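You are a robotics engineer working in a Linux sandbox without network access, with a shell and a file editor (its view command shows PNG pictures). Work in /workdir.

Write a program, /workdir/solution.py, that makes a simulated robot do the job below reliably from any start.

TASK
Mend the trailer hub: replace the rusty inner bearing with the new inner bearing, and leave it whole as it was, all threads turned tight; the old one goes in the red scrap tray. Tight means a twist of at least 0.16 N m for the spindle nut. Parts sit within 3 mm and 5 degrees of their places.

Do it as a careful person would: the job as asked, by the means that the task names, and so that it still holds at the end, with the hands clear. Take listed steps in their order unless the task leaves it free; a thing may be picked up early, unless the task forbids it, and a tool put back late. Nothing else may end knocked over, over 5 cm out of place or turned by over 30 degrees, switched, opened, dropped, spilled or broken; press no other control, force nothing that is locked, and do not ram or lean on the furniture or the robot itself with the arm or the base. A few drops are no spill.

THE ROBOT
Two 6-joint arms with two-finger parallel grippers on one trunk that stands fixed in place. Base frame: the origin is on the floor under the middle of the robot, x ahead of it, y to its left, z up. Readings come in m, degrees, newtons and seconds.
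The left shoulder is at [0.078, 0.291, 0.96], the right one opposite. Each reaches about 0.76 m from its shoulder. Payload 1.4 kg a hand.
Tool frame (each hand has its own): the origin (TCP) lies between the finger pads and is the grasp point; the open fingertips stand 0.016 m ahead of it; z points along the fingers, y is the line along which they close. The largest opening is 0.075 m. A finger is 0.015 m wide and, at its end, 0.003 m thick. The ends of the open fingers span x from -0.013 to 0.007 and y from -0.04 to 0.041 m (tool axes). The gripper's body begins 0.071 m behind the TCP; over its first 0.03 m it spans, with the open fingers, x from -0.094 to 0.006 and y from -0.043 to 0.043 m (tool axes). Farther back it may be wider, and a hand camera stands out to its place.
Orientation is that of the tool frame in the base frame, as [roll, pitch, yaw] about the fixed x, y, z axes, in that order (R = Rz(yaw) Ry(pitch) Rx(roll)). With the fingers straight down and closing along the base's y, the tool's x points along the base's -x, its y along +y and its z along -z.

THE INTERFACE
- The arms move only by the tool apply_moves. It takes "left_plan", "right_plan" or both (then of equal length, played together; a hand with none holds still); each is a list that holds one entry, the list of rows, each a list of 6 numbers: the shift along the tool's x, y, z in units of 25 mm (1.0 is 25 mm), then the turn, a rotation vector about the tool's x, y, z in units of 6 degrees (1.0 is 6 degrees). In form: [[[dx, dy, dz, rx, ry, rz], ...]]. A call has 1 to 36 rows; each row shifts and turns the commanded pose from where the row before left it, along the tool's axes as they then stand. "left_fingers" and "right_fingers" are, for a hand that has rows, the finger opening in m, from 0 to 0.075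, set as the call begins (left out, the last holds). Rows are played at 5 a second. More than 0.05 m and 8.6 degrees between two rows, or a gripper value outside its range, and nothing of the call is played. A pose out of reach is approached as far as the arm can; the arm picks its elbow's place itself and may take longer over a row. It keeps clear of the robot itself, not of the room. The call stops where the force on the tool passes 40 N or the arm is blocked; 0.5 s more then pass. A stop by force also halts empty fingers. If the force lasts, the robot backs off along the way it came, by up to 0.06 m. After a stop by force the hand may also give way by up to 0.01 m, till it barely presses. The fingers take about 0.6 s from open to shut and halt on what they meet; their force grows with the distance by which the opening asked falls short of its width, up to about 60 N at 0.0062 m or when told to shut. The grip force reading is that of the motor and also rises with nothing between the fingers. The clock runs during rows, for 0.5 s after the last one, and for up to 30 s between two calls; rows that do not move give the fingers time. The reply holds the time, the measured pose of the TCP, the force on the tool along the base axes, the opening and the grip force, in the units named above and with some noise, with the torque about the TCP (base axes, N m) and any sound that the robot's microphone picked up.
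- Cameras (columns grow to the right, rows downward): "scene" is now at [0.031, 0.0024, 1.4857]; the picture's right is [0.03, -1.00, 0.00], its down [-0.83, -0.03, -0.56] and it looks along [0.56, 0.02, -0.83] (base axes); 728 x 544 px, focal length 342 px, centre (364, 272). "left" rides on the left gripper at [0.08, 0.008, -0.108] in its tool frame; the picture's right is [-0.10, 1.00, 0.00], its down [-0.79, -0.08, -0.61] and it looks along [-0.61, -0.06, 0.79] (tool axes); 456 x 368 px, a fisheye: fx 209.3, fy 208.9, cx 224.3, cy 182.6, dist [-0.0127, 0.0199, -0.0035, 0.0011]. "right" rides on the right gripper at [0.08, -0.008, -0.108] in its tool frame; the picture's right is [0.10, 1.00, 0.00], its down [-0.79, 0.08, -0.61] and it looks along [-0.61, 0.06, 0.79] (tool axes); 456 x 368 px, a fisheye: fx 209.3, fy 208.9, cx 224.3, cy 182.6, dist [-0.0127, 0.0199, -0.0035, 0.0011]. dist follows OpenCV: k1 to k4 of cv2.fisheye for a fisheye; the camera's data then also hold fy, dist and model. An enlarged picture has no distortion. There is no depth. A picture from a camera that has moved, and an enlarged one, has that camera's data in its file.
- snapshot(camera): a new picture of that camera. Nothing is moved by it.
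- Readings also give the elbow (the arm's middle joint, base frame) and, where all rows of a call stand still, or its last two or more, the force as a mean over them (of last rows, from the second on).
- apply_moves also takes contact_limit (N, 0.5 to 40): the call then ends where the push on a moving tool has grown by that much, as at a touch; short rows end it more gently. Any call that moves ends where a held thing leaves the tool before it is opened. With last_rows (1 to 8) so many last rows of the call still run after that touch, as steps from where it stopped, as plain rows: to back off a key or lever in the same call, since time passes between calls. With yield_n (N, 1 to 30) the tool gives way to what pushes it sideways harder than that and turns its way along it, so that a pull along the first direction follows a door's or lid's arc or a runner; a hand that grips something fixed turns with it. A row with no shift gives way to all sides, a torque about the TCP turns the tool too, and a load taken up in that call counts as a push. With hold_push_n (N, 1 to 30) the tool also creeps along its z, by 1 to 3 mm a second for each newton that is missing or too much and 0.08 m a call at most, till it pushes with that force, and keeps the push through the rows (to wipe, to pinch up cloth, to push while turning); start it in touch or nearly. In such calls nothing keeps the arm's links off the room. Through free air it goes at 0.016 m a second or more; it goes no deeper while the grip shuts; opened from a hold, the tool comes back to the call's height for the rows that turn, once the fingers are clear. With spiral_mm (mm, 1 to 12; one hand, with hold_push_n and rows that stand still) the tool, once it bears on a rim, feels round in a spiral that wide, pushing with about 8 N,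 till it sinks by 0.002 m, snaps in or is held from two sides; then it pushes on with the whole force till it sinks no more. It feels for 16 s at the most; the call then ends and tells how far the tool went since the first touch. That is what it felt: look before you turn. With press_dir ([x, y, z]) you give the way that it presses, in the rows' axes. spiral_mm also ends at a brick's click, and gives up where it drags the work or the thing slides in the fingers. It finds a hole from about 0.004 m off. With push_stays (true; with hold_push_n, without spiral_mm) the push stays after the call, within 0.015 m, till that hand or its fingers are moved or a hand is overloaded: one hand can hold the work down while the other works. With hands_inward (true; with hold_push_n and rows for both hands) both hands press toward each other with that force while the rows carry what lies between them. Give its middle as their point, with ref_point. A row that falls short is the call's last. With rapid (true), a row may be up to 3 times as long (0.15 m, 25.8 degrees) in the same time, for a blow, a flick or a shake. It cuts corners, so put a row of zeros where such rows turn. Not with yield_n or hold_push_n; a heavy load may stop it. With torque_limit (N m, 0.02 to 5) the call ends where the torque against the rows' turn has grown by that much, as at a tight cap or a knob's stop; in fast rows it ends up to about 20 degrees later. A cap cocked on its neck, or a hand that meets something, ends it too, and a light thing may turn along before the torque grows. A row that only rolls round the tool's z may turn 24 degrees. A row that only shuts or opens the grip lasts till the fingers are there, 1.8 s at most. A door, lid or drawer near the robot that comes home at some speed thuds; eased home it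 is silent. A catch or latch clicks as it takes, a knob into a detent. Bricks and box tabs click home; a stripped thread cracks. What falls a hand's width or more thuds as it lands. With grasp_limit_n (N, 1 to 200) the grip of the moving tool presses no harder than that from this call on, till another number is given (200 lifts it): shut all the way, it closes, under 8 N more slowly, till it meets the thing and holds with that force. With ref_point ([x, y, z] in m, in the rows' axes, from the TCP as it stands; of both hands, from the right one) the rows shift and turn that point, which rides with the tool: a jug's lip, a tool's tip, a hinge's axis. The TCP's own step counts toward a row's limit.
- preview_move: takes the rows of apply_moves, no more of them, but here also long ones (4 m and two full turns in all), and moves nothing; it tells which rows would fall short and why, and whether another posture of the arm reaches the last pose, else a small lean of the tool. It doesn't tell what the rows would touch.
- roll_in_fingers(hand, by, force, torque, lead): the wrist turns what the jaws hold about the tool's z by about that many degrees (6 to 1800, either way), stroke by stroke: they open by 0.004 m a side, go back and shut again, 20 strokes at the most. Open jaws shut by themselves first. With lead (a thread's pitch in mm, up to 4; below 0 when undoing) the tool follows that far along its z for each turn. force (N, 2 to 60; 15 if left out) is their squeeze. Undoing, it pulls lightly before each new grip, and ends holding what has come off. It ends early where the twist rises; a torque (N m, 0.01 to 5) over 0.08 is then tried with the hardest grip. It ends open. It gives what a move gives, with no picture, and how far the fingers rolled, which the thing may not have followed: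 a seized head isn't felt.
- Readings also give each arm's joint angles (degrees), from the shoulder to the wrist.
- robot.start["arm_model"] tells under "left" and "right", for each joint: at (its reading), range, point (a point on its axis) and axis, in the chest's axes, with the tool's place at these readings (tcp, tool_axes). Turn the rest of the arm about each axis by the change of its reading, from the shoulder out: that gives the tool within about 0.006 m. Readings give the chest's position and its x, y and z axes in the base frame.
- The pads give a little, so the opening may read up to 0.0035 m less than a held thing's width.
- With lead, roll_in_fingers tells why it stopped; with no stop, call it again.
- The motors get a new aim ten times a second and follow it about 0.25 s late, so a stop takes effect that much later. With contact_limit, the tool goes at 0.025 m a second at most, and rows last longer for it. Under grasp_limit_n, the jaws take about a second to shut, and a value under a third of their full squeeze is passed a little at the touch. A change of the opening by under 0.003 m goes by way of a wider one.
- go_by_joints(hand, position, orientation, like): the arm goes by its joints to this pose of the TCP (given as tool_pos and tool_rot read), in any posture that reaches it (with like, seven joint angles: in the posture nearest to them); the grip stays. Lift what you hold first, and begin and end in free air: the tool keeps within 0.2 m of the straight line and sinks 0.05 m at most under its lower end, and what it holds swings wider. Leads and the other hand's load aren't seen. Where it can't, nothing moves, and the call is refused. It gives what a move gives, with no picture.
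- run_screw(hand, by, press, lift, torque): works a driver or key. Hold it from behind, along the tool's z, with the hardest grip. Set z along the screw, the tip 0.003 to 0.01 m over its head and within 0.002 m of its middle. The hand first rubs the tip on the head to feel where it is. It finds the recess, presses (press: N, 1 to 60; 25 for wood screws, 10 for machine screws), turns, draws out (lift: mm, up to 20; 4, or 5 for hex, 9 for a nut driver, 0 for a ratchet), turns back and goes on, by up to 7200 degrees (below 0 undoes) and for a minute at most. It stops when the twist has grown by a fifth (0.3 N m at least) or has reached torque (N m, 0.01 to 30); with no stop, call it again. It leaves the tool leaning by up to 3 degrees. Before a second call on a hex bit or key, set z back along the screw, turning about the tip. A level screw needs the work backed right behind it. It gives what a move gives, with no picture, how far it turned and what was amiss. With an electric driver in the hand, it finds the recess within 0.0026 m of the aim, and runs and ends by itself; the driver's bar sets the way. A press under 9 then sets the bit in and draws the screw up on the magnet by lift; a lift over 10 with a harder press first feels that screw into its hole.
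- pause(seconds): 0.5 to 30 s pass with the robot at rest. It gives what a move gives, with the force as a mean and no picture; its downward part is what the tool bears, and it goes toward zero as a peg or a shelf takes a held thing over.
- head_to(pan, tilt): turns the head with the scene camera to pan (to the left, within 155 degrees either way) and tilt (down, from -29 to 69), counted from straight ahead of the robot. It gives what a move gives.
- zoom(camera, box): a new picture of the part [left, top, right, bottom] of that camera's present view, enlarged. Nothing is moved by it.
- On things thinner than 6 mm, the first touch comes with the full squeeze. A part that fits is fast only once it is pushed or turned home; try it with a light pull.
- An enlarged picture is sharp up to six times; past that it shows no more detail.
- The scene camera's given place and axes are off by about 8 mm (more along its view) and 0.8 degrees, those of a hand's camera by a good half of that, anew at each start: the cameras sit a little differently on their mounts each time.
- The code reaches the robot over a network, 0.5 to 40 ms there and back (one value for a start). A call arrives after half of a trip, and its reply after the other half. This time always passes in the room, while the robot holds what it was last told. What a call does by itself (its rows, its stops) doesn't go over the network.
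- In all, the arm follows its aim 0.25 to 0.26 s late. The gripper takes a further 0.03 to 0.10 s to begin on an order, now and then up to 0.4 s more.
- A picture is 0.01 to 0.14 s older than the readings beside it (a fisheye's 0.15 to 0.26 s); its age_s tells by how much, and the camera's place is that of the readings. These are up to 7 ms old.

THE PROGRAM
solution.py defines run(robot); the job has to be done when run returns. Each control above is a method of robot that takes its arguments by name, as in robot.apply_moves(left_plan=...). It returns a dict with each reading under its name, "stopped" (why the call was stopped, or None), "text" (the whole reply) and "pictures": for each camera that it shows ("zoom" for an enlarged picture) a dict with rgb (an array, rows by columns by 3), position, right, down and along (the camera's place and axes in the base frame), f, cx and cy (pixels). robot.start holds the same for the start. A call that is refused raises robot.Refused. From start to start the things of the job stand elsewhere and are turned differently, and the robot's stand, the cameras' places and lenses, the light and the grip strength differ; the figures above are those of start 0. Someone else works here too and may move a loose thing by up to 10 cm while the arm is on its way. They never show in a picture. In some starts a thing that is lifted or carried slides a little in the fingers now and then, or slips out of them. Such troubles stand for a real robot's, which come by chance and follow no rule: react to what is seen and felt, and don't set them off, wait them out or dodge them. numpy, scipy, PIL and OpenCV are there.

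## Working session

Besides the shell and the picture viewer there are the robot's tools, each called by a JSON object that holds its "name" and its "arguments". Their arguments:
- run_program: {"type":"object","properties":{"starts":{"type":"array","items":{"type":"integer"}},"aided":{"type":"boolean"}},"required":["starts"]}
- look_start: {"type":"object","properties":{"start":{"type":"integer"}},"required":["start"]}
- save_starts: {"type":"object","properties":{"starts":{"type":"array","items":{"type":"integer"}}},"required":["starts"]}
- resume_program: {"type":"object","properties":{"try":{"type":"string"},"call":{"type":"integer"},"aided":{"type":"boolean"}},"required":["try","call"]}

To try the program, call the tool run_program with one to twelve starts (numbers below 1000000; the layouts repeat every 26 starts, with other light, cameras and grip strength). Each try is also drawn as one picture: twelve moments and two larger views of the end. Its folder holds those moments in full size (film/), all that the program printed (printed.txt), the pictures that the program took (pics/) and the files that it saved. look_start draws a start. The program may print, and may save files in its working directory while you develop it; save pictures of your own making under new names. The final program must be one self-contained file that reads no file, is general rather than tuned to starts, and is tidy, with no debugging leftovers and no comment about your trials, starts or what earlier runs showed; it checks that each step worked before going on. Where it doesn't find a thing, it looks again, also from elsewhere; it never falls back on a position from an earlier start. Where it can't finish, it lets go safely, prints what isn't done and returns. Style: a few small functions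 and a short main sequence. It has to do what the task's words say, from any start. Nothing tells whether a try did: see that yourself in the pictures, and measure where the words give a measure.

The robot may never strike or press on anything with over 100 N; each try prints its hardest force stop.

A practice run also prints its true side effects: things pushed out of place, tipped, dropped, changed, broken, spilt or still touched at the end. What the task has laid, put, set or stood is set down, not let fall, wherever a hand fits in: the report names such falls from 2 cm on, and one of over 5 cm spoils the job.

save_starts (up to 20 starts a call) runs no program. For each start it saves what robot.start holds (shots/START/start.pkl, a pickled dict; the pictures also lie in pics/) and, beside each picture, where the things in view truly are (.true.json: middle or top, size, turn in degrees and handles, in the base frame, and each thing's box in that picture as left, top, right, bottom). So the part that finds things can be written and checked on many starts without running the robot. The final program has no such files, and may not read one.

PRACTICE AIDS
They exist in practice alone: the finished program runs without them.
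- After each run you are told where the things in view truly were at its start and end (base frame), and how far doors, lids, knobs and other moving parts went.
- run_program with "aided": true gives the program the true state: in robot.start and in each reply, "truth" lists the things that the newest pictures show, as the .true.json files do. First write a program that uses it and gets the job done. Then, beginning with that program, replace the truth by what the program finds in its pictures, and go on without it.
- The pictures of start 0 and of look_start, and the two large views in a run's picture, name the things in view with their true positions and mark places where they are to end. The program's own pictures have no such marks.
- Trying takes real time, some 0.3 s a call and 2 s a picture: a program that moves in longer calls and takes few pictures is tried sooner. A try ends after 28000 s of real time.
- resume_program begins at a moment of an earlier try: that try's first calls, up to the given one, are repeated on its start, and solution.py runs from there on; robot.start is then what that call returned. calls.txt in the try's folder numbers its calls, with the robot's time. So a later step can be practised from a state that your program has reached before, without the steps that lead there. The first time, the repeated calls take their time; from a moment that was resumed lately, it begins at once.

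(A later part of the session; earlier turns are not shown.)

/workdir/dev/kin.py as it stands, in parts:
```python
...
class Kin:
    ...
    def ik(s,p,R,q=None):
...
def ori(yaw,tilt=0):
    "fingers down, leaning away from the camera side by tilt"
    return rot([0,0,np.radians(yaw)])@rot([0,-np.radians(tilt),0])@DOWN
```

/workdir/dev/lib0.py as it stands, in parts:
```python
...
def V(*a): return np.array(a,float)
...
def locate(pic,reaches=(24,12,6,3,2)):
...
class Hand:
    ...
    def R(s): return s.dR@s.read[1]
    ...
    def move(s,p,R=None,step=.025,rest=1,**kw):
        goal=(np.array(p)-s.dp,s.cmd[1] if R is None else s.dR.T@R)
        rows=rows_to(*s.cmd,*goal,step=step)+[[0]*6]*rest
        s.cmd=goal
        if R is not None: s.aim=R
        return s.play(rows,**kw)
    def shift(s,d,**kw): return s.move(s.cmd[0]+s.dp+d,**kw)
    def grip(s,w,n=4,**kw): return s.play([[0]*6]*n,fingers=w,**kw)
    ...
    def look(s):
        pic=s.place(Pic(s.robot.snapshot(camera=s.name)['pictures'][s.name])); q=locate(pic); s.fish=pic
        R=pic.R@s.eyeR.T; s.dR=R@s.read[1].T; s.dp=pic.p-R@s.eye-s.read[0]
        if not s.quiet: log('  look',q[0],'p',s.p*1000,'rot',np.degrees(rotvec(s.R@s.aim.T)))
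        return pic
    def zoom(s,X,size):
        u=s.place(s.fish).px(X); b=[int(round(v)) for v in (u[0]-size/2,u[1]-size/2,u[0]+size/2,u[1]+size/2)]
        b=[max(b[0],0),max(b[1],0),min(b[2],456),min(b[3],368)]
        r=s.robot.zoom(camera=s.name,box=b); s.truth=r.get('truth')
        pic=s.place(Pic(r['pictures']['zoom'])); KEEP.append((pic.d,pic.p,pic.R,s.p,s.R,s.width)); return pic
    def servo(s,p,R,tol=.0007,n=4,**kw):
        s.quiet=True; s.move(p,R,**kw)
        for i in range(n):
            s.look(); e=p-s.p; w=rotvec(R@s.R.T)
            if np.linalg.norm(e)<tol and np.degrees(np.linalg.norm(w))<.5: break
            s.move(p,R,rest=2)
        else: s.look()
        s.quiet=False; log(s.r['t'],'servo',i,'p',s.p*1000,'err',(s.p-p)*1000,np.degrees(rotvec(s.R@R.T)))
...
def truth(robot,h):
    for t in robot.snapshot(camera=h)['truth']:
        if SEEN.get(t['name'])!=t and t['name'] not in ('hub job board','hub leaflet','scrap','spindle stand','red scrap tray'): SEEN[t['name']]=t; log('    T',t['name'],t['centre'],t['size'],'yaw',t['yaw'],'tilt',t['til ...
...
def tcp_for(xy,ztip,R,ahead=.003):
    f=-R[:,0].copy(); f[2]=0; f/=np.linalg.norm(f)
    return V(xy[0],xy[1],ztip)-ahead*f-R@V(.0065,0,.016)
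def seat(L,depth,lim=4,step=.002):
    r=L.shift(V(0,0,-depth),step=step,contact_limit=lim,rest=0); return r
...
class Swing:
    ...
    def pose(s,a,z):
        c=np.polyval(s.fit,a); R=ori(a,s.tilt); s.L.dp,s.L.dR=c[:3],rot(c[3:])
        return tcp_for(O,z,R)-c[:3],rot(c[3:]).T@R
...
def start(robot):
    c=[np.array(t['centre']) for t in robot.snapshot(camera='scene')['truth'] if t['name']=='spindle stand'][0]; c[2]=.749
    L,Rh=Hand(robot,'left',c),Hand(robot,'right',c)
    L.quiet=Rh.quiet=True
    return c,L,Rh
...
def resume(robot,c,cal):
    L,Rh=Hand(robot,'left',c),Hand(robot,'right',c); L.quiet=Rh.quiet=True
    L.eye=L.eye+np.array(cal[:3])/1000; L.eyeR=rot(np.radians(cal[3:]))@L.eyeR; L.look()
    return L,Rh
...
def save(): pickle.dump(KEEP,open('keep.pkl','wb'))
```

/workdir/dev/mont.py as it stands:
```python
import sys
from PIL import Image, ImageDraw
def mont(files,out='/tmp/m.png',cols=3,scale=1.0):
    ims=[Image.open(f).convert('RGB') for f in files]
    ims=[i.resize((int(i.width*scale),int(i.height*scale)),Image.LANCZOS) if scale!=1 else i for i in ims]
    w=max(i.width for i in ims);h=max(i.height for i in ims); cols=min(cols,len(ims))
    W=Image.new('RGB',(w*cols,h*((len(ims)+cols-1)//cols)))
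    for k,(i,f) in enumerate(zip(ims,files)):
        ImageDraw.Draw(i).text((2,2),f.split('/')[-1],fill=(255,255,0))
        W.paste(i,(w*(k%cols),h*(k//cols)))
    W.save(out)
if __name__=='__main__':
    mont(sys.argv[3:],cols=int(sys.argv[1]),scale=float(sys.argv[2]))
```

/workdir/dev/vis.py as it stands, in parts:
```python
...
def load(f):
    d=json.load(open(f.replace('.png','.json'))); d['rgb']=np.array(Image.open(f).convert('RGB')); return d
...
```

View /tmp/m.png

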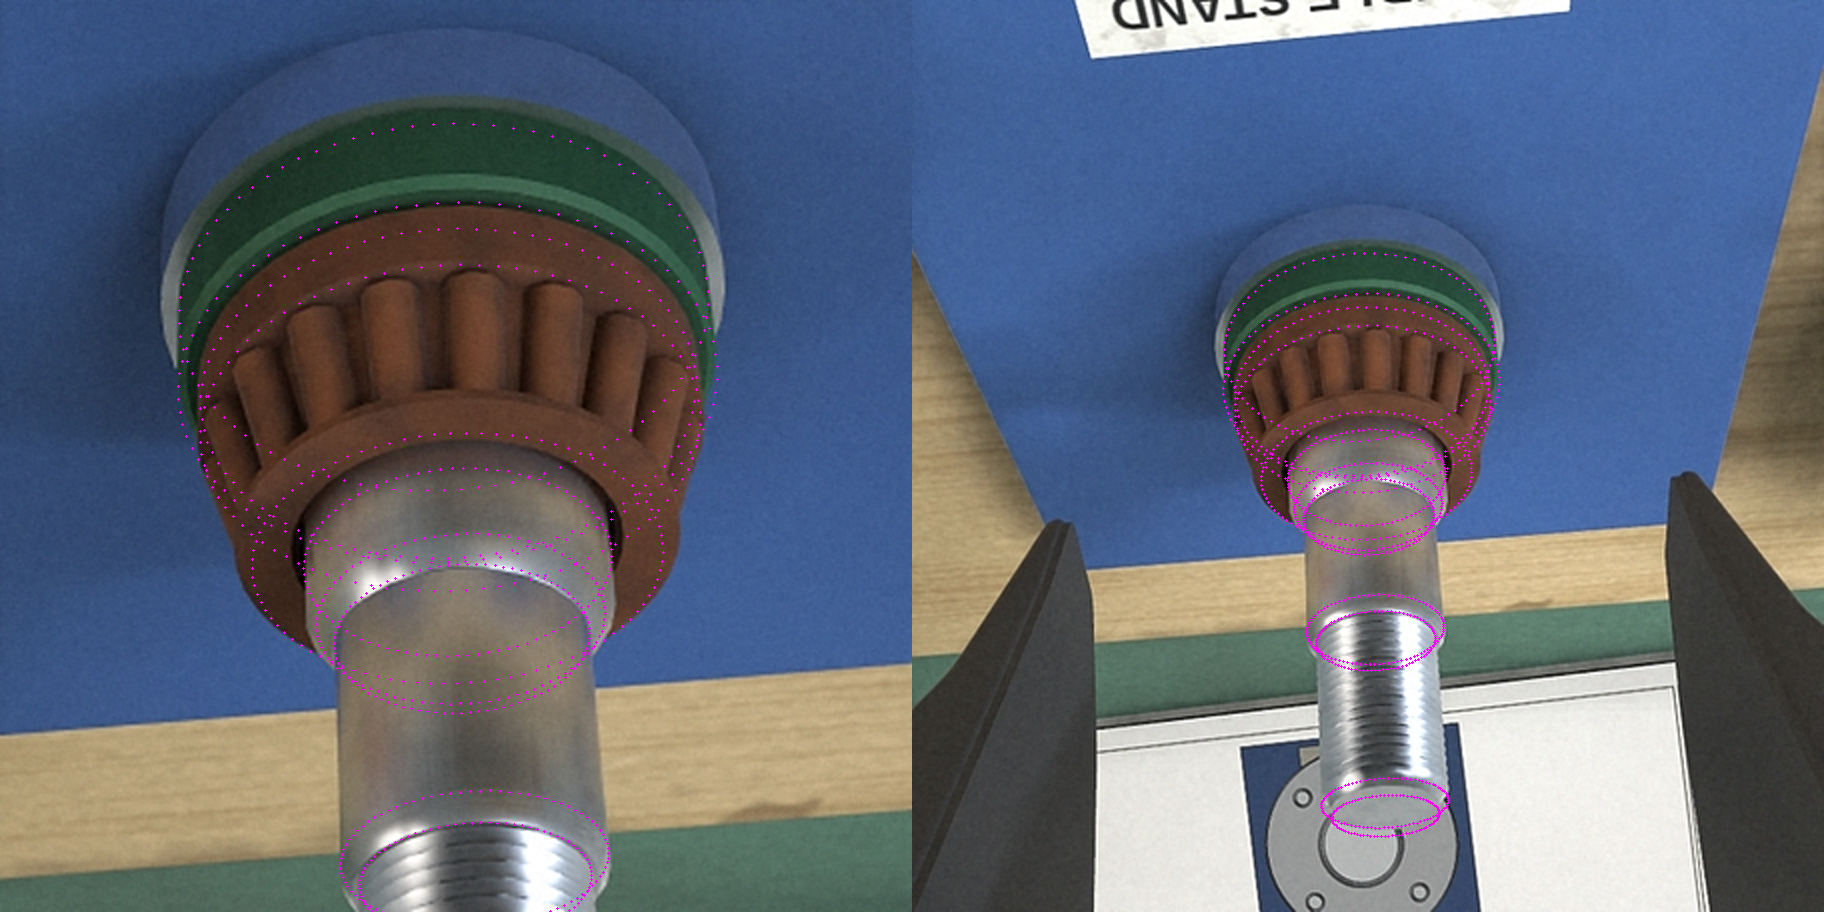

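```bash
cd /workdir; cat > /tmp/reach.py <<'EOF'
import sys,json,pickle,glob; sys.path.insert(0,'/workdir/dev')
from kin import *
st=pickle.load(open('shots/0/start.pkl','rb'))
K={h:Kin(st,h) for h in('left','right')}
print(np.degrees(K['left'].range).round(),np.degrees(K['left'].at).round())
def ok(h,xy,z,yaw,t):
    k=K[h]; R=ori(yaw,t); p=np.array([xy[0],xy[1],z])-R@np.array([.0065,0,.016])
    q,e=k.ik(p,R); q=np.degrees(q)
    return e<1e-3 and q[2]>=34 and q[4]<=83.5 ,q
def mint(h,xy,zs,yaw=None):
    sh=np.array([.078,.291 if h=='left' else -.291]); d=np.array(xy)-sh
    y=np.degrees(np.arctan2(d[1],d[0])) if yaw is None else yaw
    for t in range(0,70,2):
        if all(ok(h,xy,z,y,t)[0] for z in zs): return t
    return 99
for s in range(26):
    T={}
    for f in glob.glob(f'shots/{s}/pics/*.true.json'):
        for t in json.load(open(f))['things']: T[t['name']]=t
    g=lambda n:T[n]['centre'][:2] if n in T else None
    sp,nb,tr=g('spindle stand'),g('new inner bearing'),g('red scrap tray')
    f=lambda h,xy,zs:mint(h,xy,zs) if xy else -1
    print(s,sp,nb,tr,T.get('red scrap tray',{}).get('yaw'),'| L sp',f('left',sp,[.78,.90]),'nb',f('left',nb,[.75,.8]),'tr',f('left',tr,[.755,.80]),'| R sp',f('right',sp,[.78,.875]),'nb',f('right',nb,[.75,.8]),'tr',f('right',tr,[.755,.80]))
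EOF
python3 /tmp/reach.py
```

```text
[[-148.  173.]
 [ -88.  118.]
 [   2.  175.]
 [ -88.   88.]
 [   2.  178.]
 [-118.  118.]] [27.  9. 84. 87. 90. 27.]
0 [0.54, 0.115] [0.492, -0.052] [0.435, -0.175] -90.0 | L sp 99 nb 99 tr 99 | R sp 99 nb 99 tr 99
1 [0.49, 0.115] [0.558, -0.084] [0.407, -0.088] 77.0 | L sp 99 nb 99 tr 99 | R sp 99 nb 99 tr 99
2 [0.44, 0.115] [0.512, -0.042] [0.335, -0.175] -90.0 | L sp 99 nb 99 tr 99 | R sp 99 nb 99 tr 99
3 [0.54, 0.165] [0.456, 0.008] [0.435, -0.125] -90.0 | L sp 99 nb 99 tr 99 | R sp 99 nb 99 tr 99
4 [0.49, 0.115] [0.552, -0.045] [0.405, -0.112] 132.0 | L sp 99 nb 99 tr 99 | R sp 99 nb 99 tr 99
5 [0.54, 0.165] [0.429, 0.031] [0.566, -0.048] 178.0 | L sp 99 nb 99 tr 99 | R sp 99 nb 99 tr 99
6 [0.54, 0.115] [0.496, -0.043] [0.435, -0.175] -90.0 | L sp 99 nb 99 tr 99 | R sp 99 nb 99 tr 99
7 [0.54, 0.165] [0.607, 0.044] [0.435, -0.125] -90.0 | L sp 99 nb 99 tr 99 | R sp 99 nb 99 tr 99
8 [0.49, 0.165] [0.501, 0.012] [0.376, -0.013] -165.0 | L sp 99 nb 99 tr 99 | R sp 99 nb 99 tr 99
9 [0.49, 0.115] [0.552, -0.034] [0.385, -0.175] -90.0 | L sp 99 nb 99 tr 99 | R sp 99 nb 99 tr 99
10 [0.49, 0.165] [0.487, -0.089] [0.385, -0.125] -90.0 | L sp 99 nb 99 tr 99 | R sp 99 nb 99 tr 99
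11 None [0.579, -0.043] [0.435, -0.125] -90.0 | L sp -1 nb 99 tr 99 | R sp -1 nb 99 tr 99
12 [0.54, 0.165] [0.511, 0.049] [0.435, -0.125] -90.0 | L sp 99 nb 99 tr 99 | R sp 99 nb 99 tr 99
13 None [0.58, 0.045] [0.385, -0.125] -90.0 | L sp -1 nb 99 tr 99 | R sp -1 nb 99 tr 99
14 None [0.542, 0.035] [0.435, -0.125] -90.0 | L sp -1 nb 99 tr 99 | R sp -1 nb 99 tr 99
15 [0.44, 0.165] [0.521, 0.01] [0.335, -0.125] -90.0 | L sp 99 nb 99 tr 99 | R sp 99 nb 99 tr 99
16 [0.44, 0.065] [0.498, -0.132] [0.382, -0.21] 12.0 | L sp 99 nb 99 tr 99 | R sp 99 nb 99 tr 99
17 [0.49, 0.115] [0.518, -0.083] [0.387, -0.105] 73.0 | L sp 99 nb 99 tr 99 | R sp 99 nb 99 tr 99
18 [0.44, 0.065] [0.442, -0.085] [0.402, -0.212] -88.0 | L sp 99 nb 99 tr 99 | R sp 99 nb 99 tr 99
19 [0.49, 0.115] [0.503, -0.1] [0.385, -0.175] -90.0 | L sp 99 nb 99 tr 99 | R sp 99 nb 99 tr 99
20 [0.54, 0.165] [0.578, 0.0] [0.435, -0.125] -90.0 | L sp 99 nb 99 tr 99 | R sp 99 nb 99 tr 99
21 [0.54, 0.165] [0.54, -0.033] [0.435, -0.125] -90.0 | L sp 99 nb 99 tr 99 | R sp 99 nb 99 tr 99
22 [0.54, 0.165] [0.516, 0.03] [0.435, -0.125] -90.0 | L sp 99 nb 99 tr 99 | R sp 99 nb 99 tr 99
23 [0.49, 0.115] [0.557, -0.034] [0.424, -0.145] -155.0 | L sp 99 nb 99 tr 99 | R sp 99 nb 99 tr 99
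24 [0.54, 0.165] [0.49, 0.004] [0.435, -0.125] -90.0 | L sp 99 nb 99 tr 99 | R sp 99 nb 99 tr 99
25 [0.54, 0.165] [0.527, -0.067] [0.435, -0.125] -90.0 | L sp 99 nb 99 tr 99 | R sp 99 nb 99 tr 99
```

```bash
cd /workdir; sed -i 's/q\[4\]<=83.5/q[3]<=83.5/' /tmp/reach.py; python3 /tmp/reach.py
```

```text
[[-148.  173.]
 [ -88.  118.]
 [   2.  175.]
 [ -88.   88.]
 [   2.  178.]
 [-118.  118.]] [27.  9. 84. 87. 90. 27.]
0 [0.54, 0.115] [0.492, -0.052] [0.435, -0.175] -90.0 | L sp 18 nb 20 tr 32 | R sp 42 nb 8 tr 0
1 [0.49, 0.115] [0.558, -0.084] [0.407, -0.088] 77.0 | L sp 8 nb 36 tr 12 | R sp 34 nb 18 tr 0
2 [0.44, 0.115] [0.512, -0.042] [0.335, -0.175] -90.0 | L sp 0 nb 22 tr 18 | R sp 26 nb 12 tr 0
3 [0.54, 0.165] [0.456, 0.008] [0.435, -0.125] -90.0 | L sp 14 nb 6 tr 22 | R sp 48 nb 8 tr 0
4 [0.49, 0.115] [0.552, -0.045] [0.405, -0.112] 132.0 | L sp 8 nb 30 tr 16 | R sp 34 nb 20 tr 0
5 [0.54, 0.165] [0.429, 0.031] [0.566, -0.048] 178.0 | L sp 14 nb 0 tr 32 | R sp 48 nb 8 tr 22
6 [0.54, 0.115] [0.496, -0.043] [0.435, -0.175] -90.0 | L sp 18 nb 20 tr 32 | R sp 42 nb 10 tr 0
7 [0.54, 0.165] [0.607, 0.044] [0.435, -0.125] -90.0 | L sp 14 nb 30 tr 22 | R sp 48 nb 40 tr 0
8 [0.49, 0.165] [0.501, 0.012] [0.376, -0.013] -165.0 | L sp 4 nb 14 tr 0 | R sp 40 nb 16 tr 0
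9 [0.49, 0.115] [0.552, -0.034] [0.385, -0.175] -90.0 | L sp 8 nb 28 tr 24 | R sp 34 nb 22 tr 0
10 [0.49, 0.165] [0.487, -0.089] [0.385, -0.125] -90.0 | L sp 4 nb 26 tr 16 | R sp 40 nb 2 tr 0
11 None [0.579, -0.043] [0.435, -0.125] -90.0 | L sp -1 nb 34 tr 22 | R sp -1 nb 26 tr 0
12 [0.54, 0.165] [0.511, 0.049] [0.435, -0.125] -90.0 | L sp 14 nb 12 tr 22 | R sp 48 nb 24 tr 0
13 None [0.58, 0.045] [0.385, -0.125] -90.0 | L sp -1 nb 26 tr 16 | R sp -1 nb 36 tr 0
14 None [0.542, 0.035] [0.435, -0.125] -90.0 | L sp -1 nb 20 tr 22 | R sp -1 nb 28 tr 0
15 [0.44, 0.165] [0.521, 0.01] [0.335, -0.125] -90.0 | L sp 0 nb 18 tr 10 | R sp 34 nb 20 tr 0
16 [0.44, 0.065] [0.498, -0.132] [0.382, -0.21] 12.0 | L sp 4 nb 34 tr 30 | R sp 18 nb 2 tr 0
17 [0.49, 0.115] [0.518, -0.083] [0.387, -0.105] 73.0 | L sp 8 nb 30 tr 12 | R sp 34 nb 10 tr 0
18 [0.44, 0.065] [0.442, -0.085] [0.402, -0.212] -88.0 | L sp 4 nb 18 tr 34 | R sp 18 nb 0 tr 0
19 [0.49, 0.115] [0.503, -0.1] [0.385, -0.175] -90.0 | L sp 8 nb 30 tr 24 | R sp 34 nb 6 tr 0
20 [0.54, 0.165] [0.578, 0.0] [0.435, -0.125] -90.0 | L sp 14 nb 30 tr 22 | R sp 48 nb 30 tr 0
21 [0.54, 0.165] [0.54, -0.033] [0.435, -0.125] -90.0 | L sp 14 nb 26 tr 22 | R sp 48 nb 18 tr 0
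22 [0.54, 0.165] [0.516, 0.03] [0.435, -0.125] -90.0 | L sp 14 nb 14 tr 22 | R sp 48 nb 22 tr 0
23 [0.49, 0.115] [0.557, -0.034] [0.424, -0.145] -155.0 | L sp 8 nb 30 tr 24 | R sp 34 nb 22 tr 0
24 [0.54, 0.165] [0.49, 0.004] [0.435, -0.125] -90.0 | L sp 14 nb 14 tr 22 | R sp 48 nb 14 tr 0
25 [0.54, 0.165] [0.527, -0.067] [0.435, -0.125] -90.0 | L sp 14 nb 28 tr 22 | R sp 48 nb 12 tr 0
```

```bash
cd /workdir; cat > dev/exp11.py <<'EOF'
C=V(.54,.115,.749)
def tpos(robot,name):
    for cam in('left','scene','right'):
        for t in robot.snapshot(camera=cam)['truth']:
            if t['name']==name: return np.array(t['centre'])-C
def run(robot):
    L,Rh=resume(robot,C,[1.6,-2.9,-5.1,.3,0,-.4])
    R=ori(-35,33)
    L.quiet=True; L.move(tcp_for(V(-.04,0),.12,R),R,fingers=.06); L.move(tcp_for(O,.075,R),R)
    L.servo(tcp_for(O,.06,R,.002),R,n=1); L.zoom(V(0,0,.04),110)
    L.servo(tcp_for(O,.0335,R,.002),R,n=3); L.zoom(V(0,0,.04),130)
    L.grip(0,n=1,grasp_limit_n=30); L.look(); L.zoom(V(0,0,.04),130); truth(robot,'left')
    p=L.p.copy()
    for dz in (.03,.095):
        L.move(p+V(0,0,dz),R,step=.008); L.look(); L.zoom(V(0,0,.04+dz),130); truth(robot,'left'); save()
    xy=tpos(robot,'red scrap tray')[:2]; R=ori(-52,33)
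    q=tcp_for(V(-.03,-.08),.125,R); L.move(q,R)
    L.move(tcp_for(xy,.05,R),R); L.look(); L.zoom(V(*xy,.01),200); L.servo(tcp_for(xy,.014,R),R,n=1)
    seat(L,.016); L.look(); truth(robot,'left'); L.grip(.06,n=1); truth(robot,'left'); L.shift(V(0,0,.05)); L.look(); L.zoom(V(*xy,.01),130); save()
    xy=tpos(robot,'new inner bearing')[:2]; R=ori(-38,24)
    L.move(tcp_for(xy,.05,R),R); L.look(); L.zoom(V(*xy,.01),110)
    L.servo(tcp_for(xy,.015,R,.002),R,n=2); L.zoom(V(*xy,.01),110)
    seat(L,.02); L.look(); L.shift(V(0,0,.001)); L.look(); L.zoom(V(*xy,.01),130)
    L.grip(0,n=1,grasp_limit_n=30); L.look(); L.zoom(V(*xy,.01),130); truth(robot,'left')
    L.move(tcp_for(xy,.122,R,.002),R); L.look(); L.zoom(V(*xy,.13),130); truth(robot,'left')
    L.servo(tcp_for(O,.122,R,.002),R,n=3); L.zoom(V(0,0,.12),130); truth(robot,'left'); save()
    seat(L,.035,step=.004); L.look(); L.zoom(L.p-V(0,0,.01),130); truth(robot,'left')
    seat(L,.065,step=.004); L.look(); L.zoom(L.p-V(0,0,.01),130); truth(robot,'left')
    L.grip(.06,n=1); truth(robot,'left'); L.shift(V(0,0,.03)); L.look(); L.zoom(V(0,0,.04),110)
    save()
EOF
cat dev/lib0.py dev/exp11.py > solution.py; tail -2 runs/016_start6/calls.txt
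```

```text
345 358.5 s zoom
346 358.5 s zoom
```

{"name": "resume_program", "arguments": {"try": "016_start6", "call": 346, "aided": true}}

```text
start 6: the program ran to its end; ended at 372 s after 22 calls; force stops 0; side effects: hb stand is still touched; picture: runs/017_start6/film.png
truly, at the start (base frame, m): new inner bearing middle [0.496, -0.043, 0.758], turned 50.0 degrees; four stud aluminum hub middle [0.54, 0.115, 0.805], turned -90.0 degrees; tall dust cap middle [0.54, 0.115, 0.843], turned -90.0 degrees; scrap top [0.435, -0.175, 0.753], turned -90.0 degrees; red scrap tray middle [0.435, -0.175, 0.761], turned -90.0 degrees; hub job board middle [0.505, 0.115, 0.748], turned -90.0 degrees; spindle stand middle [0.54, 0.115, 0.805], turned -90.0 degrees
truly, at the end (base frame, m): green grease seal middle [0.539, 0.115, 0.775], turned -89.0 degrees; new inner bearing middle [0.496, -0.043, 0.758], turned 50.0 degrees; four stud aluminum hub middle [0.55, 0.219, 0.782], turned -97.0 degrees; small outer bearing middle [0.39, 0.175, 0.758], turned -91.0 degrees; gold thrust washer middle [0.391, 0.175, 0.77], turned -90.0 degrees; spindle nut middle [0.395, 0.312, 0.755], turned 30.0 degrees; red nut lock middle [0.397, 0.385, 0.755], turned -90.0 degrees; tall dust cap middle [0.562, 0.402, 0.776], turned -90.0 degrees; rusty inner bearing middle [0.54, 0.115, 0.79], turned -81.0 degrees; scrap top [0.435, -0.175, 0.753], turned -90.0 degrees; spindle stand middle [0.54, 0.115, 0.805], turned -90.0 degrees; hub job board middle [0.505, 0.115, 0.748], turned -90.0 degrees; red scrap tray middle [0.435, -0.175, 0.761], turned -90.0 degrees; hub leaflet middle [0.807, 0.207, 0.873], turned -85.0 degrees
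```

```bash
cd /workdir; R=$(ls -d runs/*|tail -1); cat $R/log.txt; tail -25 $R/calls.txt; python3 dev/mont.py 4 .8 $R/pics/*zoom.png $R/film/*1[01]*.png; ls $R/film
```

```text
364.1 servo 0 p [-3.3  5.  79.8] err [1.  2.  2.8] [-0.1 -0.4  0.6]
369.1 servo 2 p [-10.9   3.9  51.3] err [-6.6  0.9  0.8] [-0.  -0.3  1.3]
370.6 l p [-8.7  5.4 52.6] lag [1.7 1.6 1.7] F [-0.7  1.5  1.3] [-0.06, -0.04, -0.03] w 0.0427 26.1  
  look [39, 47] p [-9.3  5.9 52.9] rot [ 0.5 -1.   1.3]
    T green grease seal [0.539, 0.115, 0.775] [0.049, 0.049, 0.009] yaw -89.0 tilt 0 [0.771, 0.78]
    T new inner bearing [0.496, -0.043, 0.758] [0.045, 0.045, 0.018] yaw 50.0 tilt 0 [0.749, 0.767]
    T four stud aluminum hub [0.55, 0.219, 0.782] [0.132, 0.132, 0.066] yaw -97.0 tilt 0 [0.749, 0.815]
    T small outer bearing [0.39, 0.175, 0.758] [0.041, 0.041, 0.019] yaw -91.0 tilt 0 [0.749, 0.768]
    T gold thrust washer [0.391, 0.175, 0.77] [0.038, 0.038, 0.004] yaw -90.0 tilt 0 [0.768, 0.772]
    T spindle nut [0.395, 0.312, 0.755] [0.035, 0.03, 0.013] yaw 30.0 tilt 0 [0.749, 0.762]
    T red nut lock [0.397, 0.385, 0.755] [0.027, 0.027, 0.012] yaw -90.0 tilt 0 [0.749, 0.761]
    T tall dust cap [0.562, 0.402, 0.776] [0.055, 0.055, 0.054] yaw -90.0 tilt 0 [0.749, 0.803]
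    T rusty inner bearing [0.54, 0.115, 0.79] [0.045, 0.045, 0.018] yaw -86.0 tilt 0 [0.781, 0.799]
ABORT 372.1 stopped in row 5 (left hand): the held thing left the tool; the commanded pose is now the measured one [-0.   0.   0.1]
344 358.5 s snapshot
345 358.6 s zoom
346 358.6 s zoom
347 358.7 s snapshot
348 360.7 s apply_moves
349 362.0 s apply_moves
350 362.9 s apply_moves
351 363.0 s snapshot
352 364.1 s apply_moves
353 364.2 s snapshot
354 364.3 s zoom
355 365.4 s apply_moves
356 365.4 s snapshot
357 366.6 s apply_moves
358 366.7 s snapshot
359 367.9 s apply_moves
360 367.9 s snapshot
361 369.1 s apply_moves
362 369.1 s snapshot
363 369.2 s zoom
364 370.6 s apply_moves
365 370.6 s snapshot
366 370.7 s zoom
367 370.7 s snapshot
368 372.1 s apply_moves
00_327s.png
01_327s.png
02_346s.png
03_346s.png
04_346s.png
05_346s.png
06_365s.png
07_365s.png
08_365s.png
09_365s.png
10_372s.png
11_372s.png
```

View /workdir/runs/017_start6/film.png

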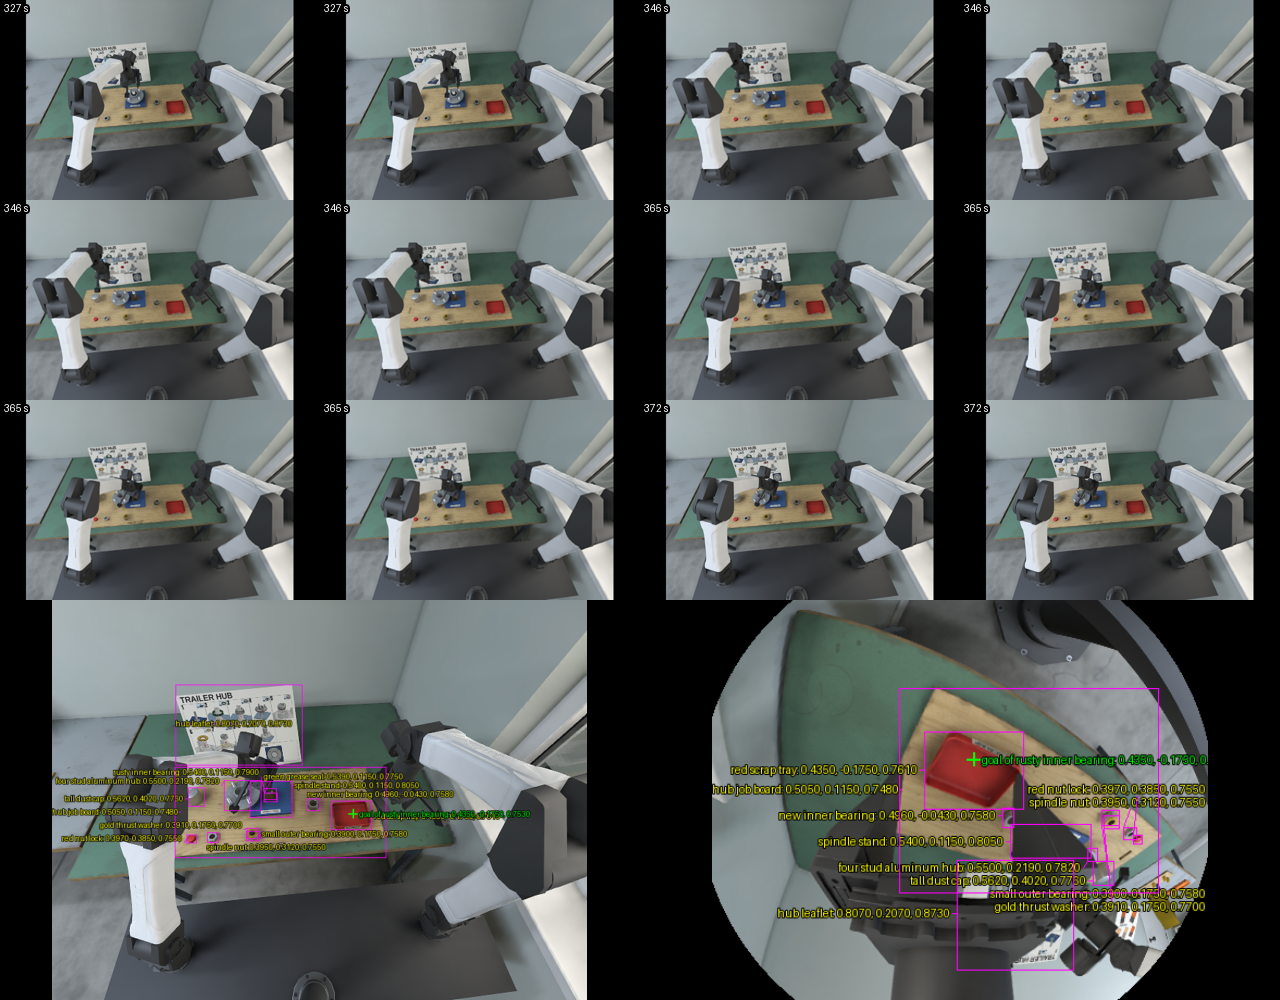

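```bash
cd /workdir; R=$(ls -d runs/*|tail -1); ls $R/pics | grep png; python3 dev/mont.py 4 .9 $R/pics/*.png
```

```text
388_zoom.png
389_left.png
393_left.png
395_left.png
396_zoom.png
399_left.png
401_left.png
403_left.png
405_left.png
406_zoom.png
408_left.png
409_zoom.png
410_left.png
```

View /tmp/m.png

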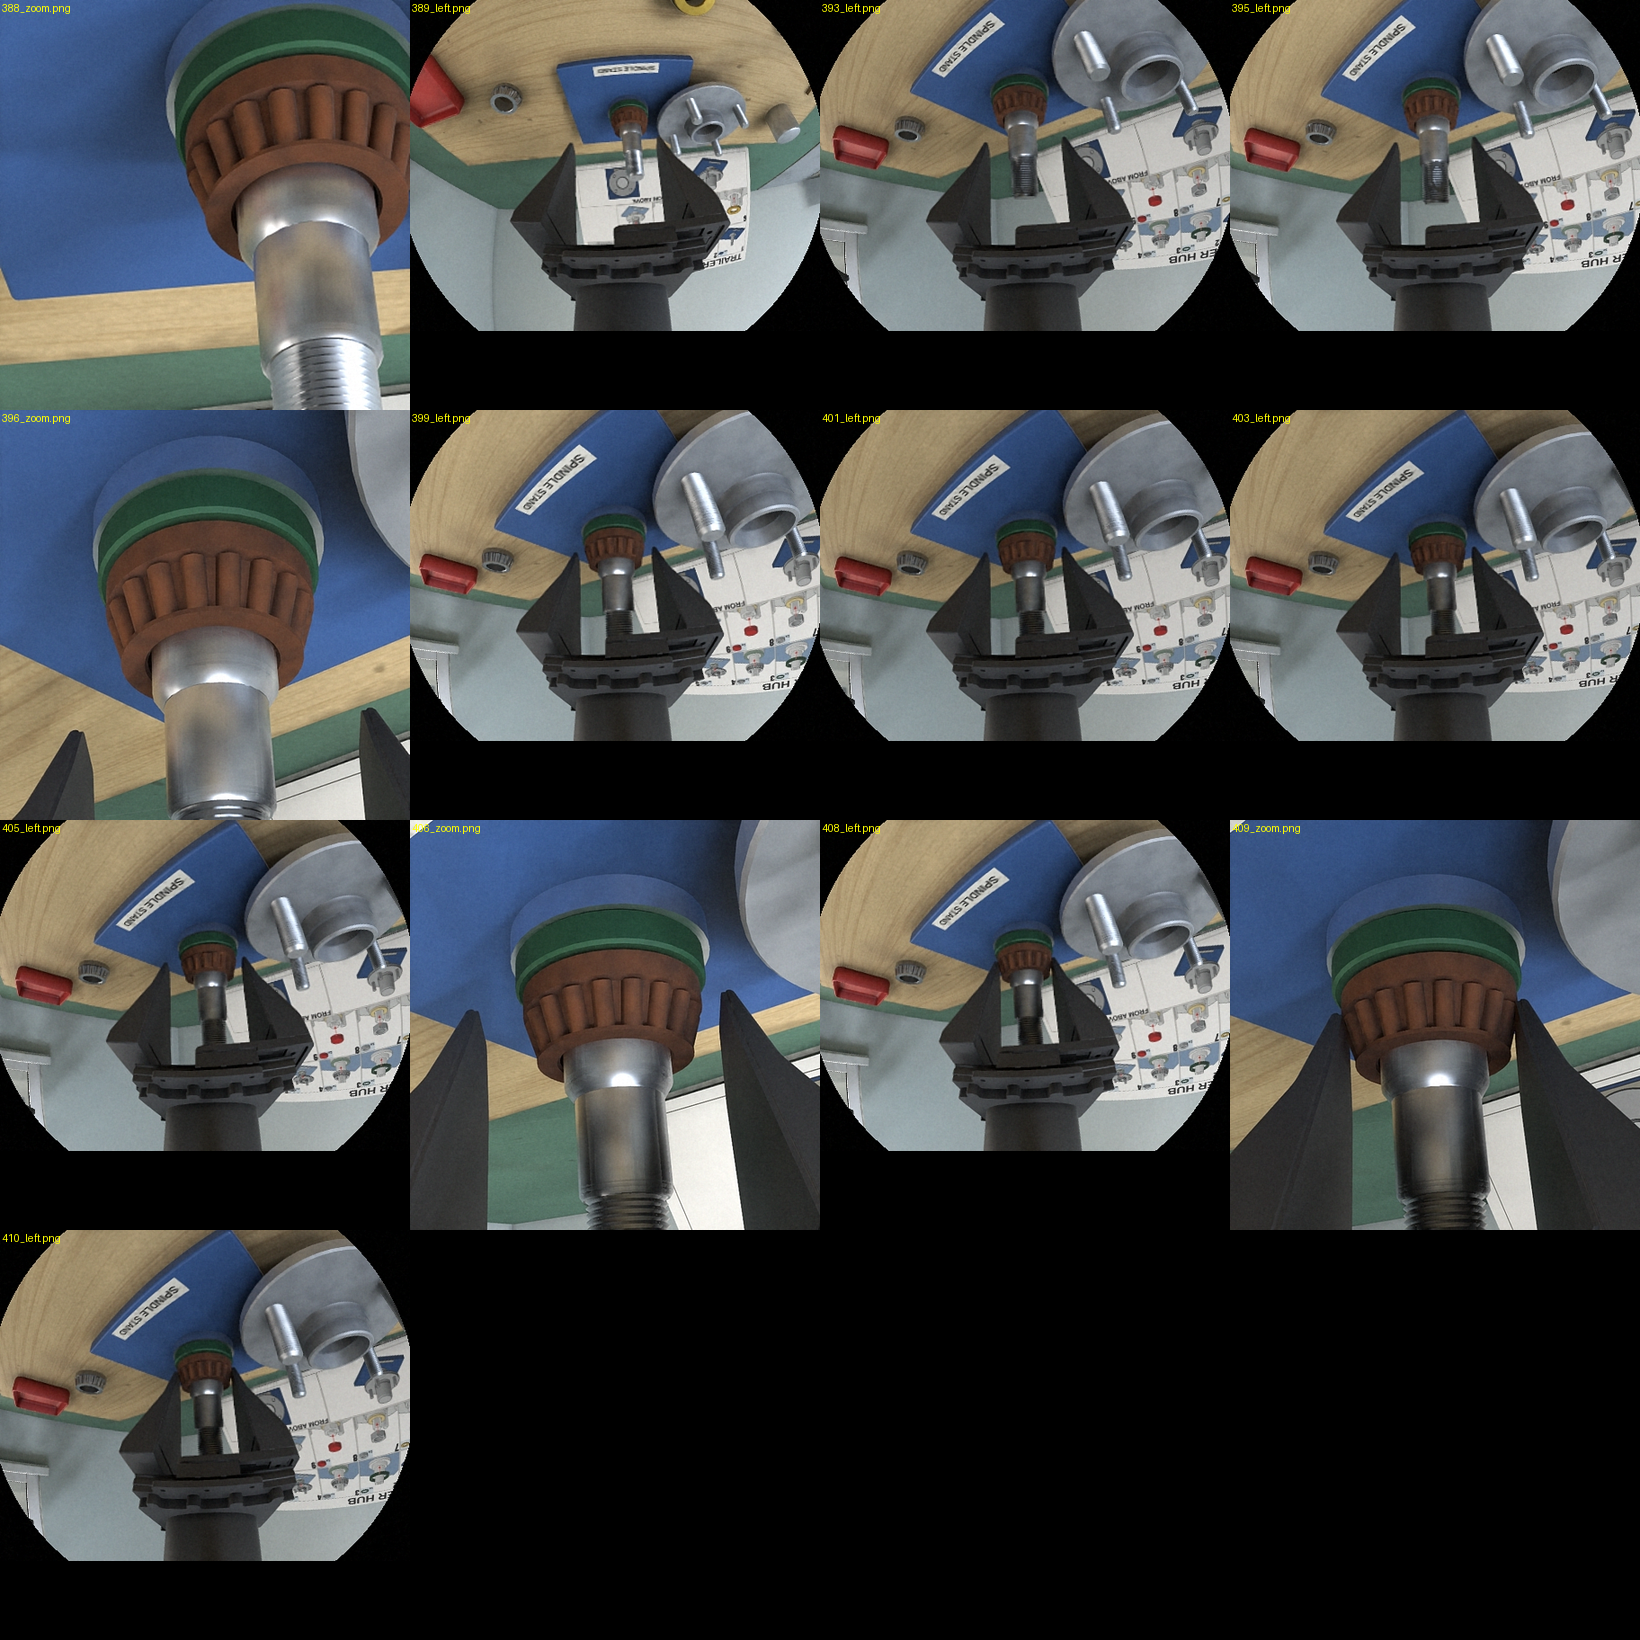

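```bash
cd /workdir; ls runs/016_start6/film; python3 dev/mont.py 2 1.3 runs/017_start6/film/02_346s.png runs/017_start6/film/06_365s.png $(ls runs/016_start6/film/*.png | sed -n '3p;9p'); sed -n 305,335p runs/017_start6/calls.txt; echo; sed -n 305,335p runs/016_start6/calls.txt
```

```text
00_210s.png
01_223s.png
02_235s.png
03_248s.png
04_262s.png
05_277s.png
06_277s.png
07_292s.png
08_308s.png
09_325s.png
10_343s.png
11_359s.png
305 335.4 s snapshot
306 335.5 s zoom
307 335.5 s snapshot
308 337.3 s apply_moves
309 337.3 s snapshot
310 337.4 s zoom
311 337.4 s snapshot
312 339.4 s apply_moves
313 339.4 s snapshot
314 339.4 s zoom
315 339.5 s snapshot
316 341.4 s apply_moves
317 341.4 s snapshot
318 341.5 s zoom
319 341.6 s snapshot
320 343.3 s apply_moves
321 343.4 s snapshot
322 343.4 s zoom
323 343.5 s snapshot
324 346.4 s apply_moves
325 346.4 s snapshot
326 346.5 s snapshot
327 348.9 s apply_moves
328 348.9 s snapshot
329 349.0 s zoom
330 351.0 s apply_moves
331 351.0 s snapshot
332 351.1 s snapshot
333 352.2 s apply_moves
334 352.2 s snapshot
335 353.6 s apply_moves

305 335.4 s snapshot
306 335.5 s zoom
307 335.5 s snapshot
308 337.3 s apply_moves
309 337.3 s snapshot
310 337.4 s zoom
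311 337.4 s snapshot
312 339.4 s apply_moves
313 339.4 s snapshot
314 339.4 s zoom
315 339.5 s snapshot
316 341.4 s apply_moves
317 341.4 s snapshot
318 341.5 s zoom
319 341.6 s snapshot
320 343.3 s apply_moves
321 343.4 s snapshot
322 343.4 s zoom
323 343.5 s snapshot
324 346.6 s apply_moves
325 346.6 s snapshot
326 346.7 s snapshot
327 349.1 s apply_moves
328 349.1 s snapshot
329 349.2 s zoom
330 351.1 s apply_moves
331 351.1 s snapshot
332 351.2 s snapshot
333 352.1 s apply_moves
334 352.2 s snapshot
335 353.5 s apply_moves
```

View /tmp/m.png

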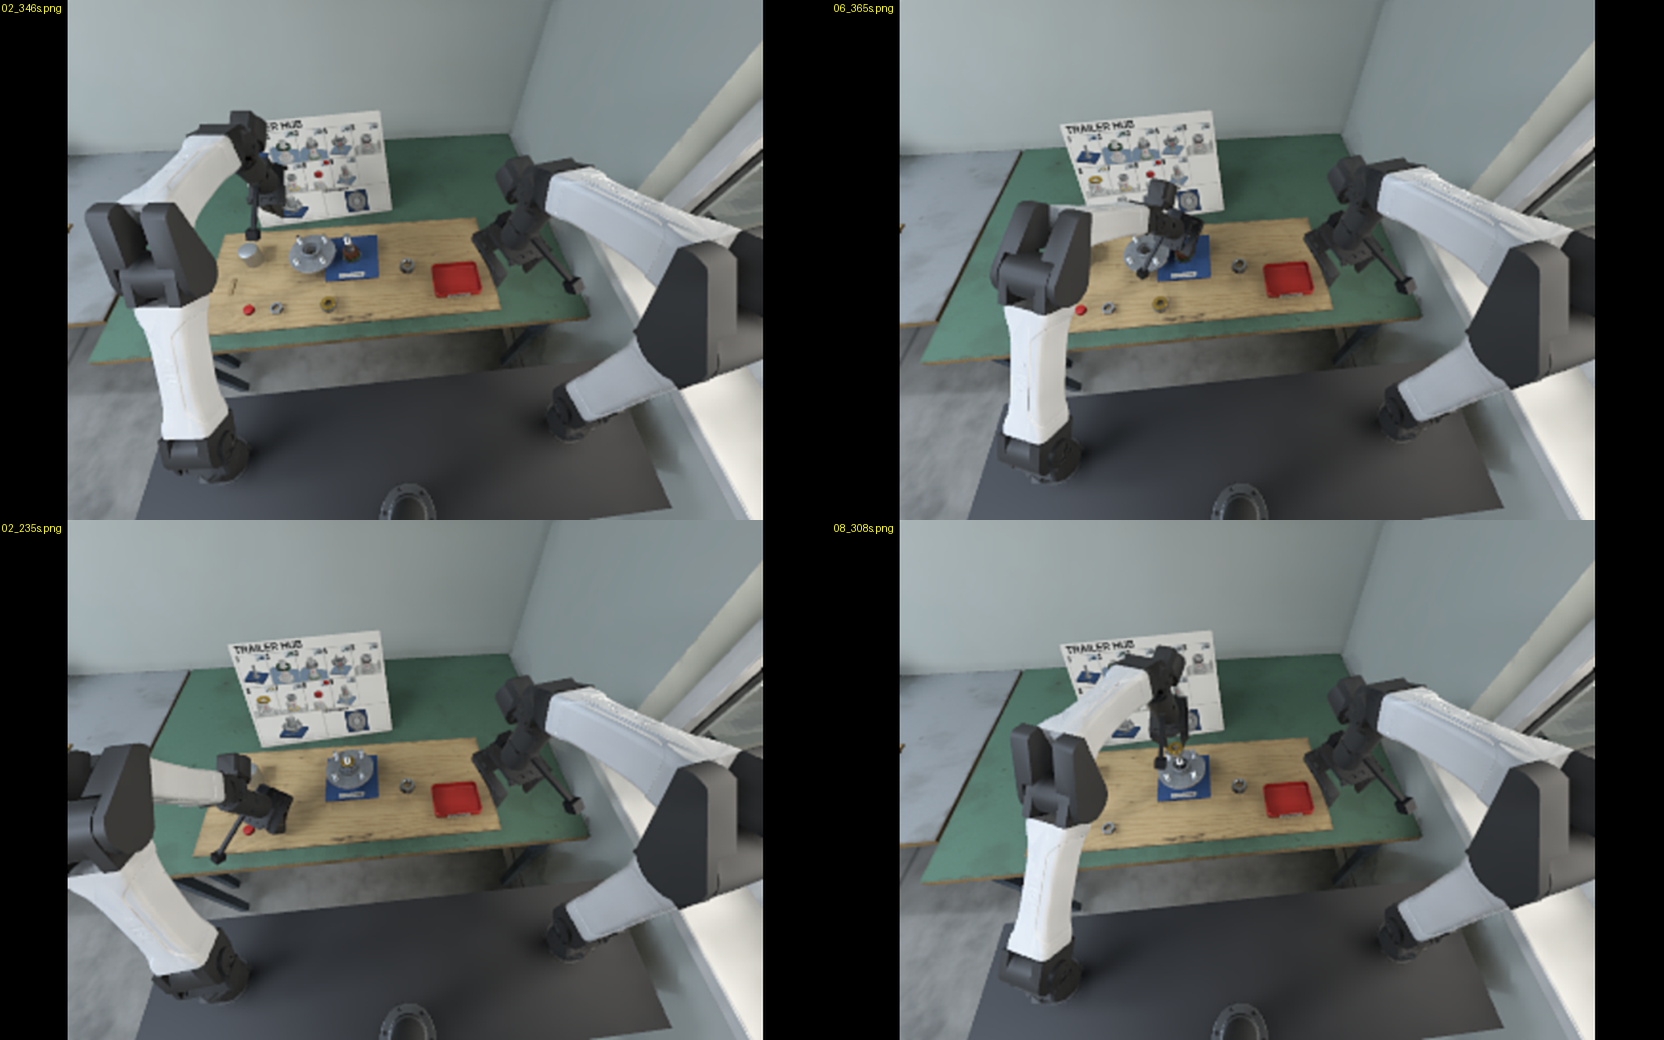

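```bash
cd /workdir
python3 - <<'EOF'
import json,glob,collections
S=collections.defaultdict(set)
for f in glob.glob('shots/*/pics/*.true.json'):
    for t in json.load(open(f))['things']: S[t['name']].add(tuple(t['size']))
for k,v in S.items(): print(k,v)
EOF
cat > dev/exp12.py <<'EOF'
C=V(.54,.115,.749)
def run(robot):
    L,Rh=resume(robot,C,[1.6,-2.9,-5.1,.3,0,-.4])
    T={t['name']:t for t in robot.snapshot(camera='left')['truth']}
    L.quiet=True; L.shift(V(0,0,.05),fingers=.075)
    info=[]
    for name,yaw in (('new inner bearing',-38),('small outer bearing',-15),('spindle nut',0),('red nut lock',10),('tall dust cap',10),('four stud aluminum hub',0)):
        t=T.get(name) or {u['name']:u for u in robot.snapshot(camera='scene')['truth']}[name]
        c=np.array(t['centre'])-C; h=t['size'][2]; big=t['size'][0]>.1
        f=V(np.cos(np.radians(yaw)),np.sin(np.radians(yaw)))
        R=ori(yaw,22); p=L.p; L.move(V(p[0],p[1],.15)); L.move(tcp_for(c[:2],.135,R),R)
        for tilt,z,back in ((22,.125,-.0),(22,h+.03,0),(36,h+.015,0.0)):
            R=ori(yaw,tilt); L.move(tcp_for(c[:2]-back*f,z,R),R); L.quiet=True; L.look()
            d=np.linalg.norm(L.p+L.R@L.eye-c)
            L.zoom(c,max(76,209*t['size'][0]*1.5/d)); info.append((name,L.truth))
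    save(); pickle.dump(info,open('info.pkl','wb'))
EOF
cat dev/lib0.py dev/exp12.py > solution.py
```

```text
new inner bearing {(0.045, 0.045, 0.018)}
four stud aluminum hub {(0.132, 0.132, 0.066)}
tall dust cap {(0.055, 0.055, 0.054)}
scrap {(0.124, 0.094)}
red scrap tray {(0.13, 0.1, 0.025)}
hub job board {(0.8, 0.33, 0.017)}
spindle stand {(0.15, 0.15, 0.112)}
```

{"name": "resume_program", "arguments": {"try": "016_start6", "call": 346, "aided": true}}

```text
start 6: the program ran to its end; ended at 406 s after 69 calls; force stops 0; side effects: none; picture: runs/018_start6/film.png
truly, at the start (base frame, m): new inner bearing middle [0.496, -0.043, 0.758], turned 50.0 degrees; four stud aluminum hub middle [0.54, 0.115, 0.805], turned -90.0 degrees; tall dust cap middle [0.54, 0.115, 0.843], turned -90.0 degrees; scrap top [0.435, -0.175, 0.753], turned -90.0 degrees; red scrap tray middle [0.435, -0.175, 0.761], turned -90.0 degrees; hub job board middle [0.505, 0.115, 0.748], turned -90.0 degrees; spindle stand middle [0.54, 0.115, 0.805], turned -90.0 degrees
truly, at the end (base frame, m): green grease seal middle [0.539, 0.115, 0.775], turned -89.0 degrees; new inner bearing middle [0.496, -0.043, 0.758], turned 50.0 degrees; four stud aluminum hub middle [0.55, 0.219, 0.782], turned -97.0 degrees; small outer bearing middle [0.39, 0.175, 0.758], turned -91.0 degrees; gold thrust washer middle [0.391, 0.175, 0.77], turned -90.0 degrees; spindle nut middle [0.395, 0.312, 0.755], turned 30.0 degrees; red nut lock middle [0.397, 0.385, 0.755], turned -90.0 degrees; tall dust cap middle [0.562, 0.402, 0.776], turned -90.0 degrees; rusty inner bearing middle [0.539, 0.115, 0.79], turned -89.0 degrees; scrap top [0.435, -0.175, 0.753], turned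 -90.0 degrees; spindle stand middle [0.54, 0.115, 0.805], turned -90.0 degrees; hub job board middle [0.505, 0.115, 0.748], turned -90.0 degrees; red scrap tray middle [0.435, -0.175, 0.761], turned -90.0 degrees; hub leaflet middle [0.807, 0.207, 0.873], turned -85.0 degrees
```

```bash
cd /workdir; R=$(ls -d runs/*|tail -1); python3 dev/mont.py 6 .7 $(ls $R/pics/*zoom.png | tail -18)
```

```text
(no output)
```

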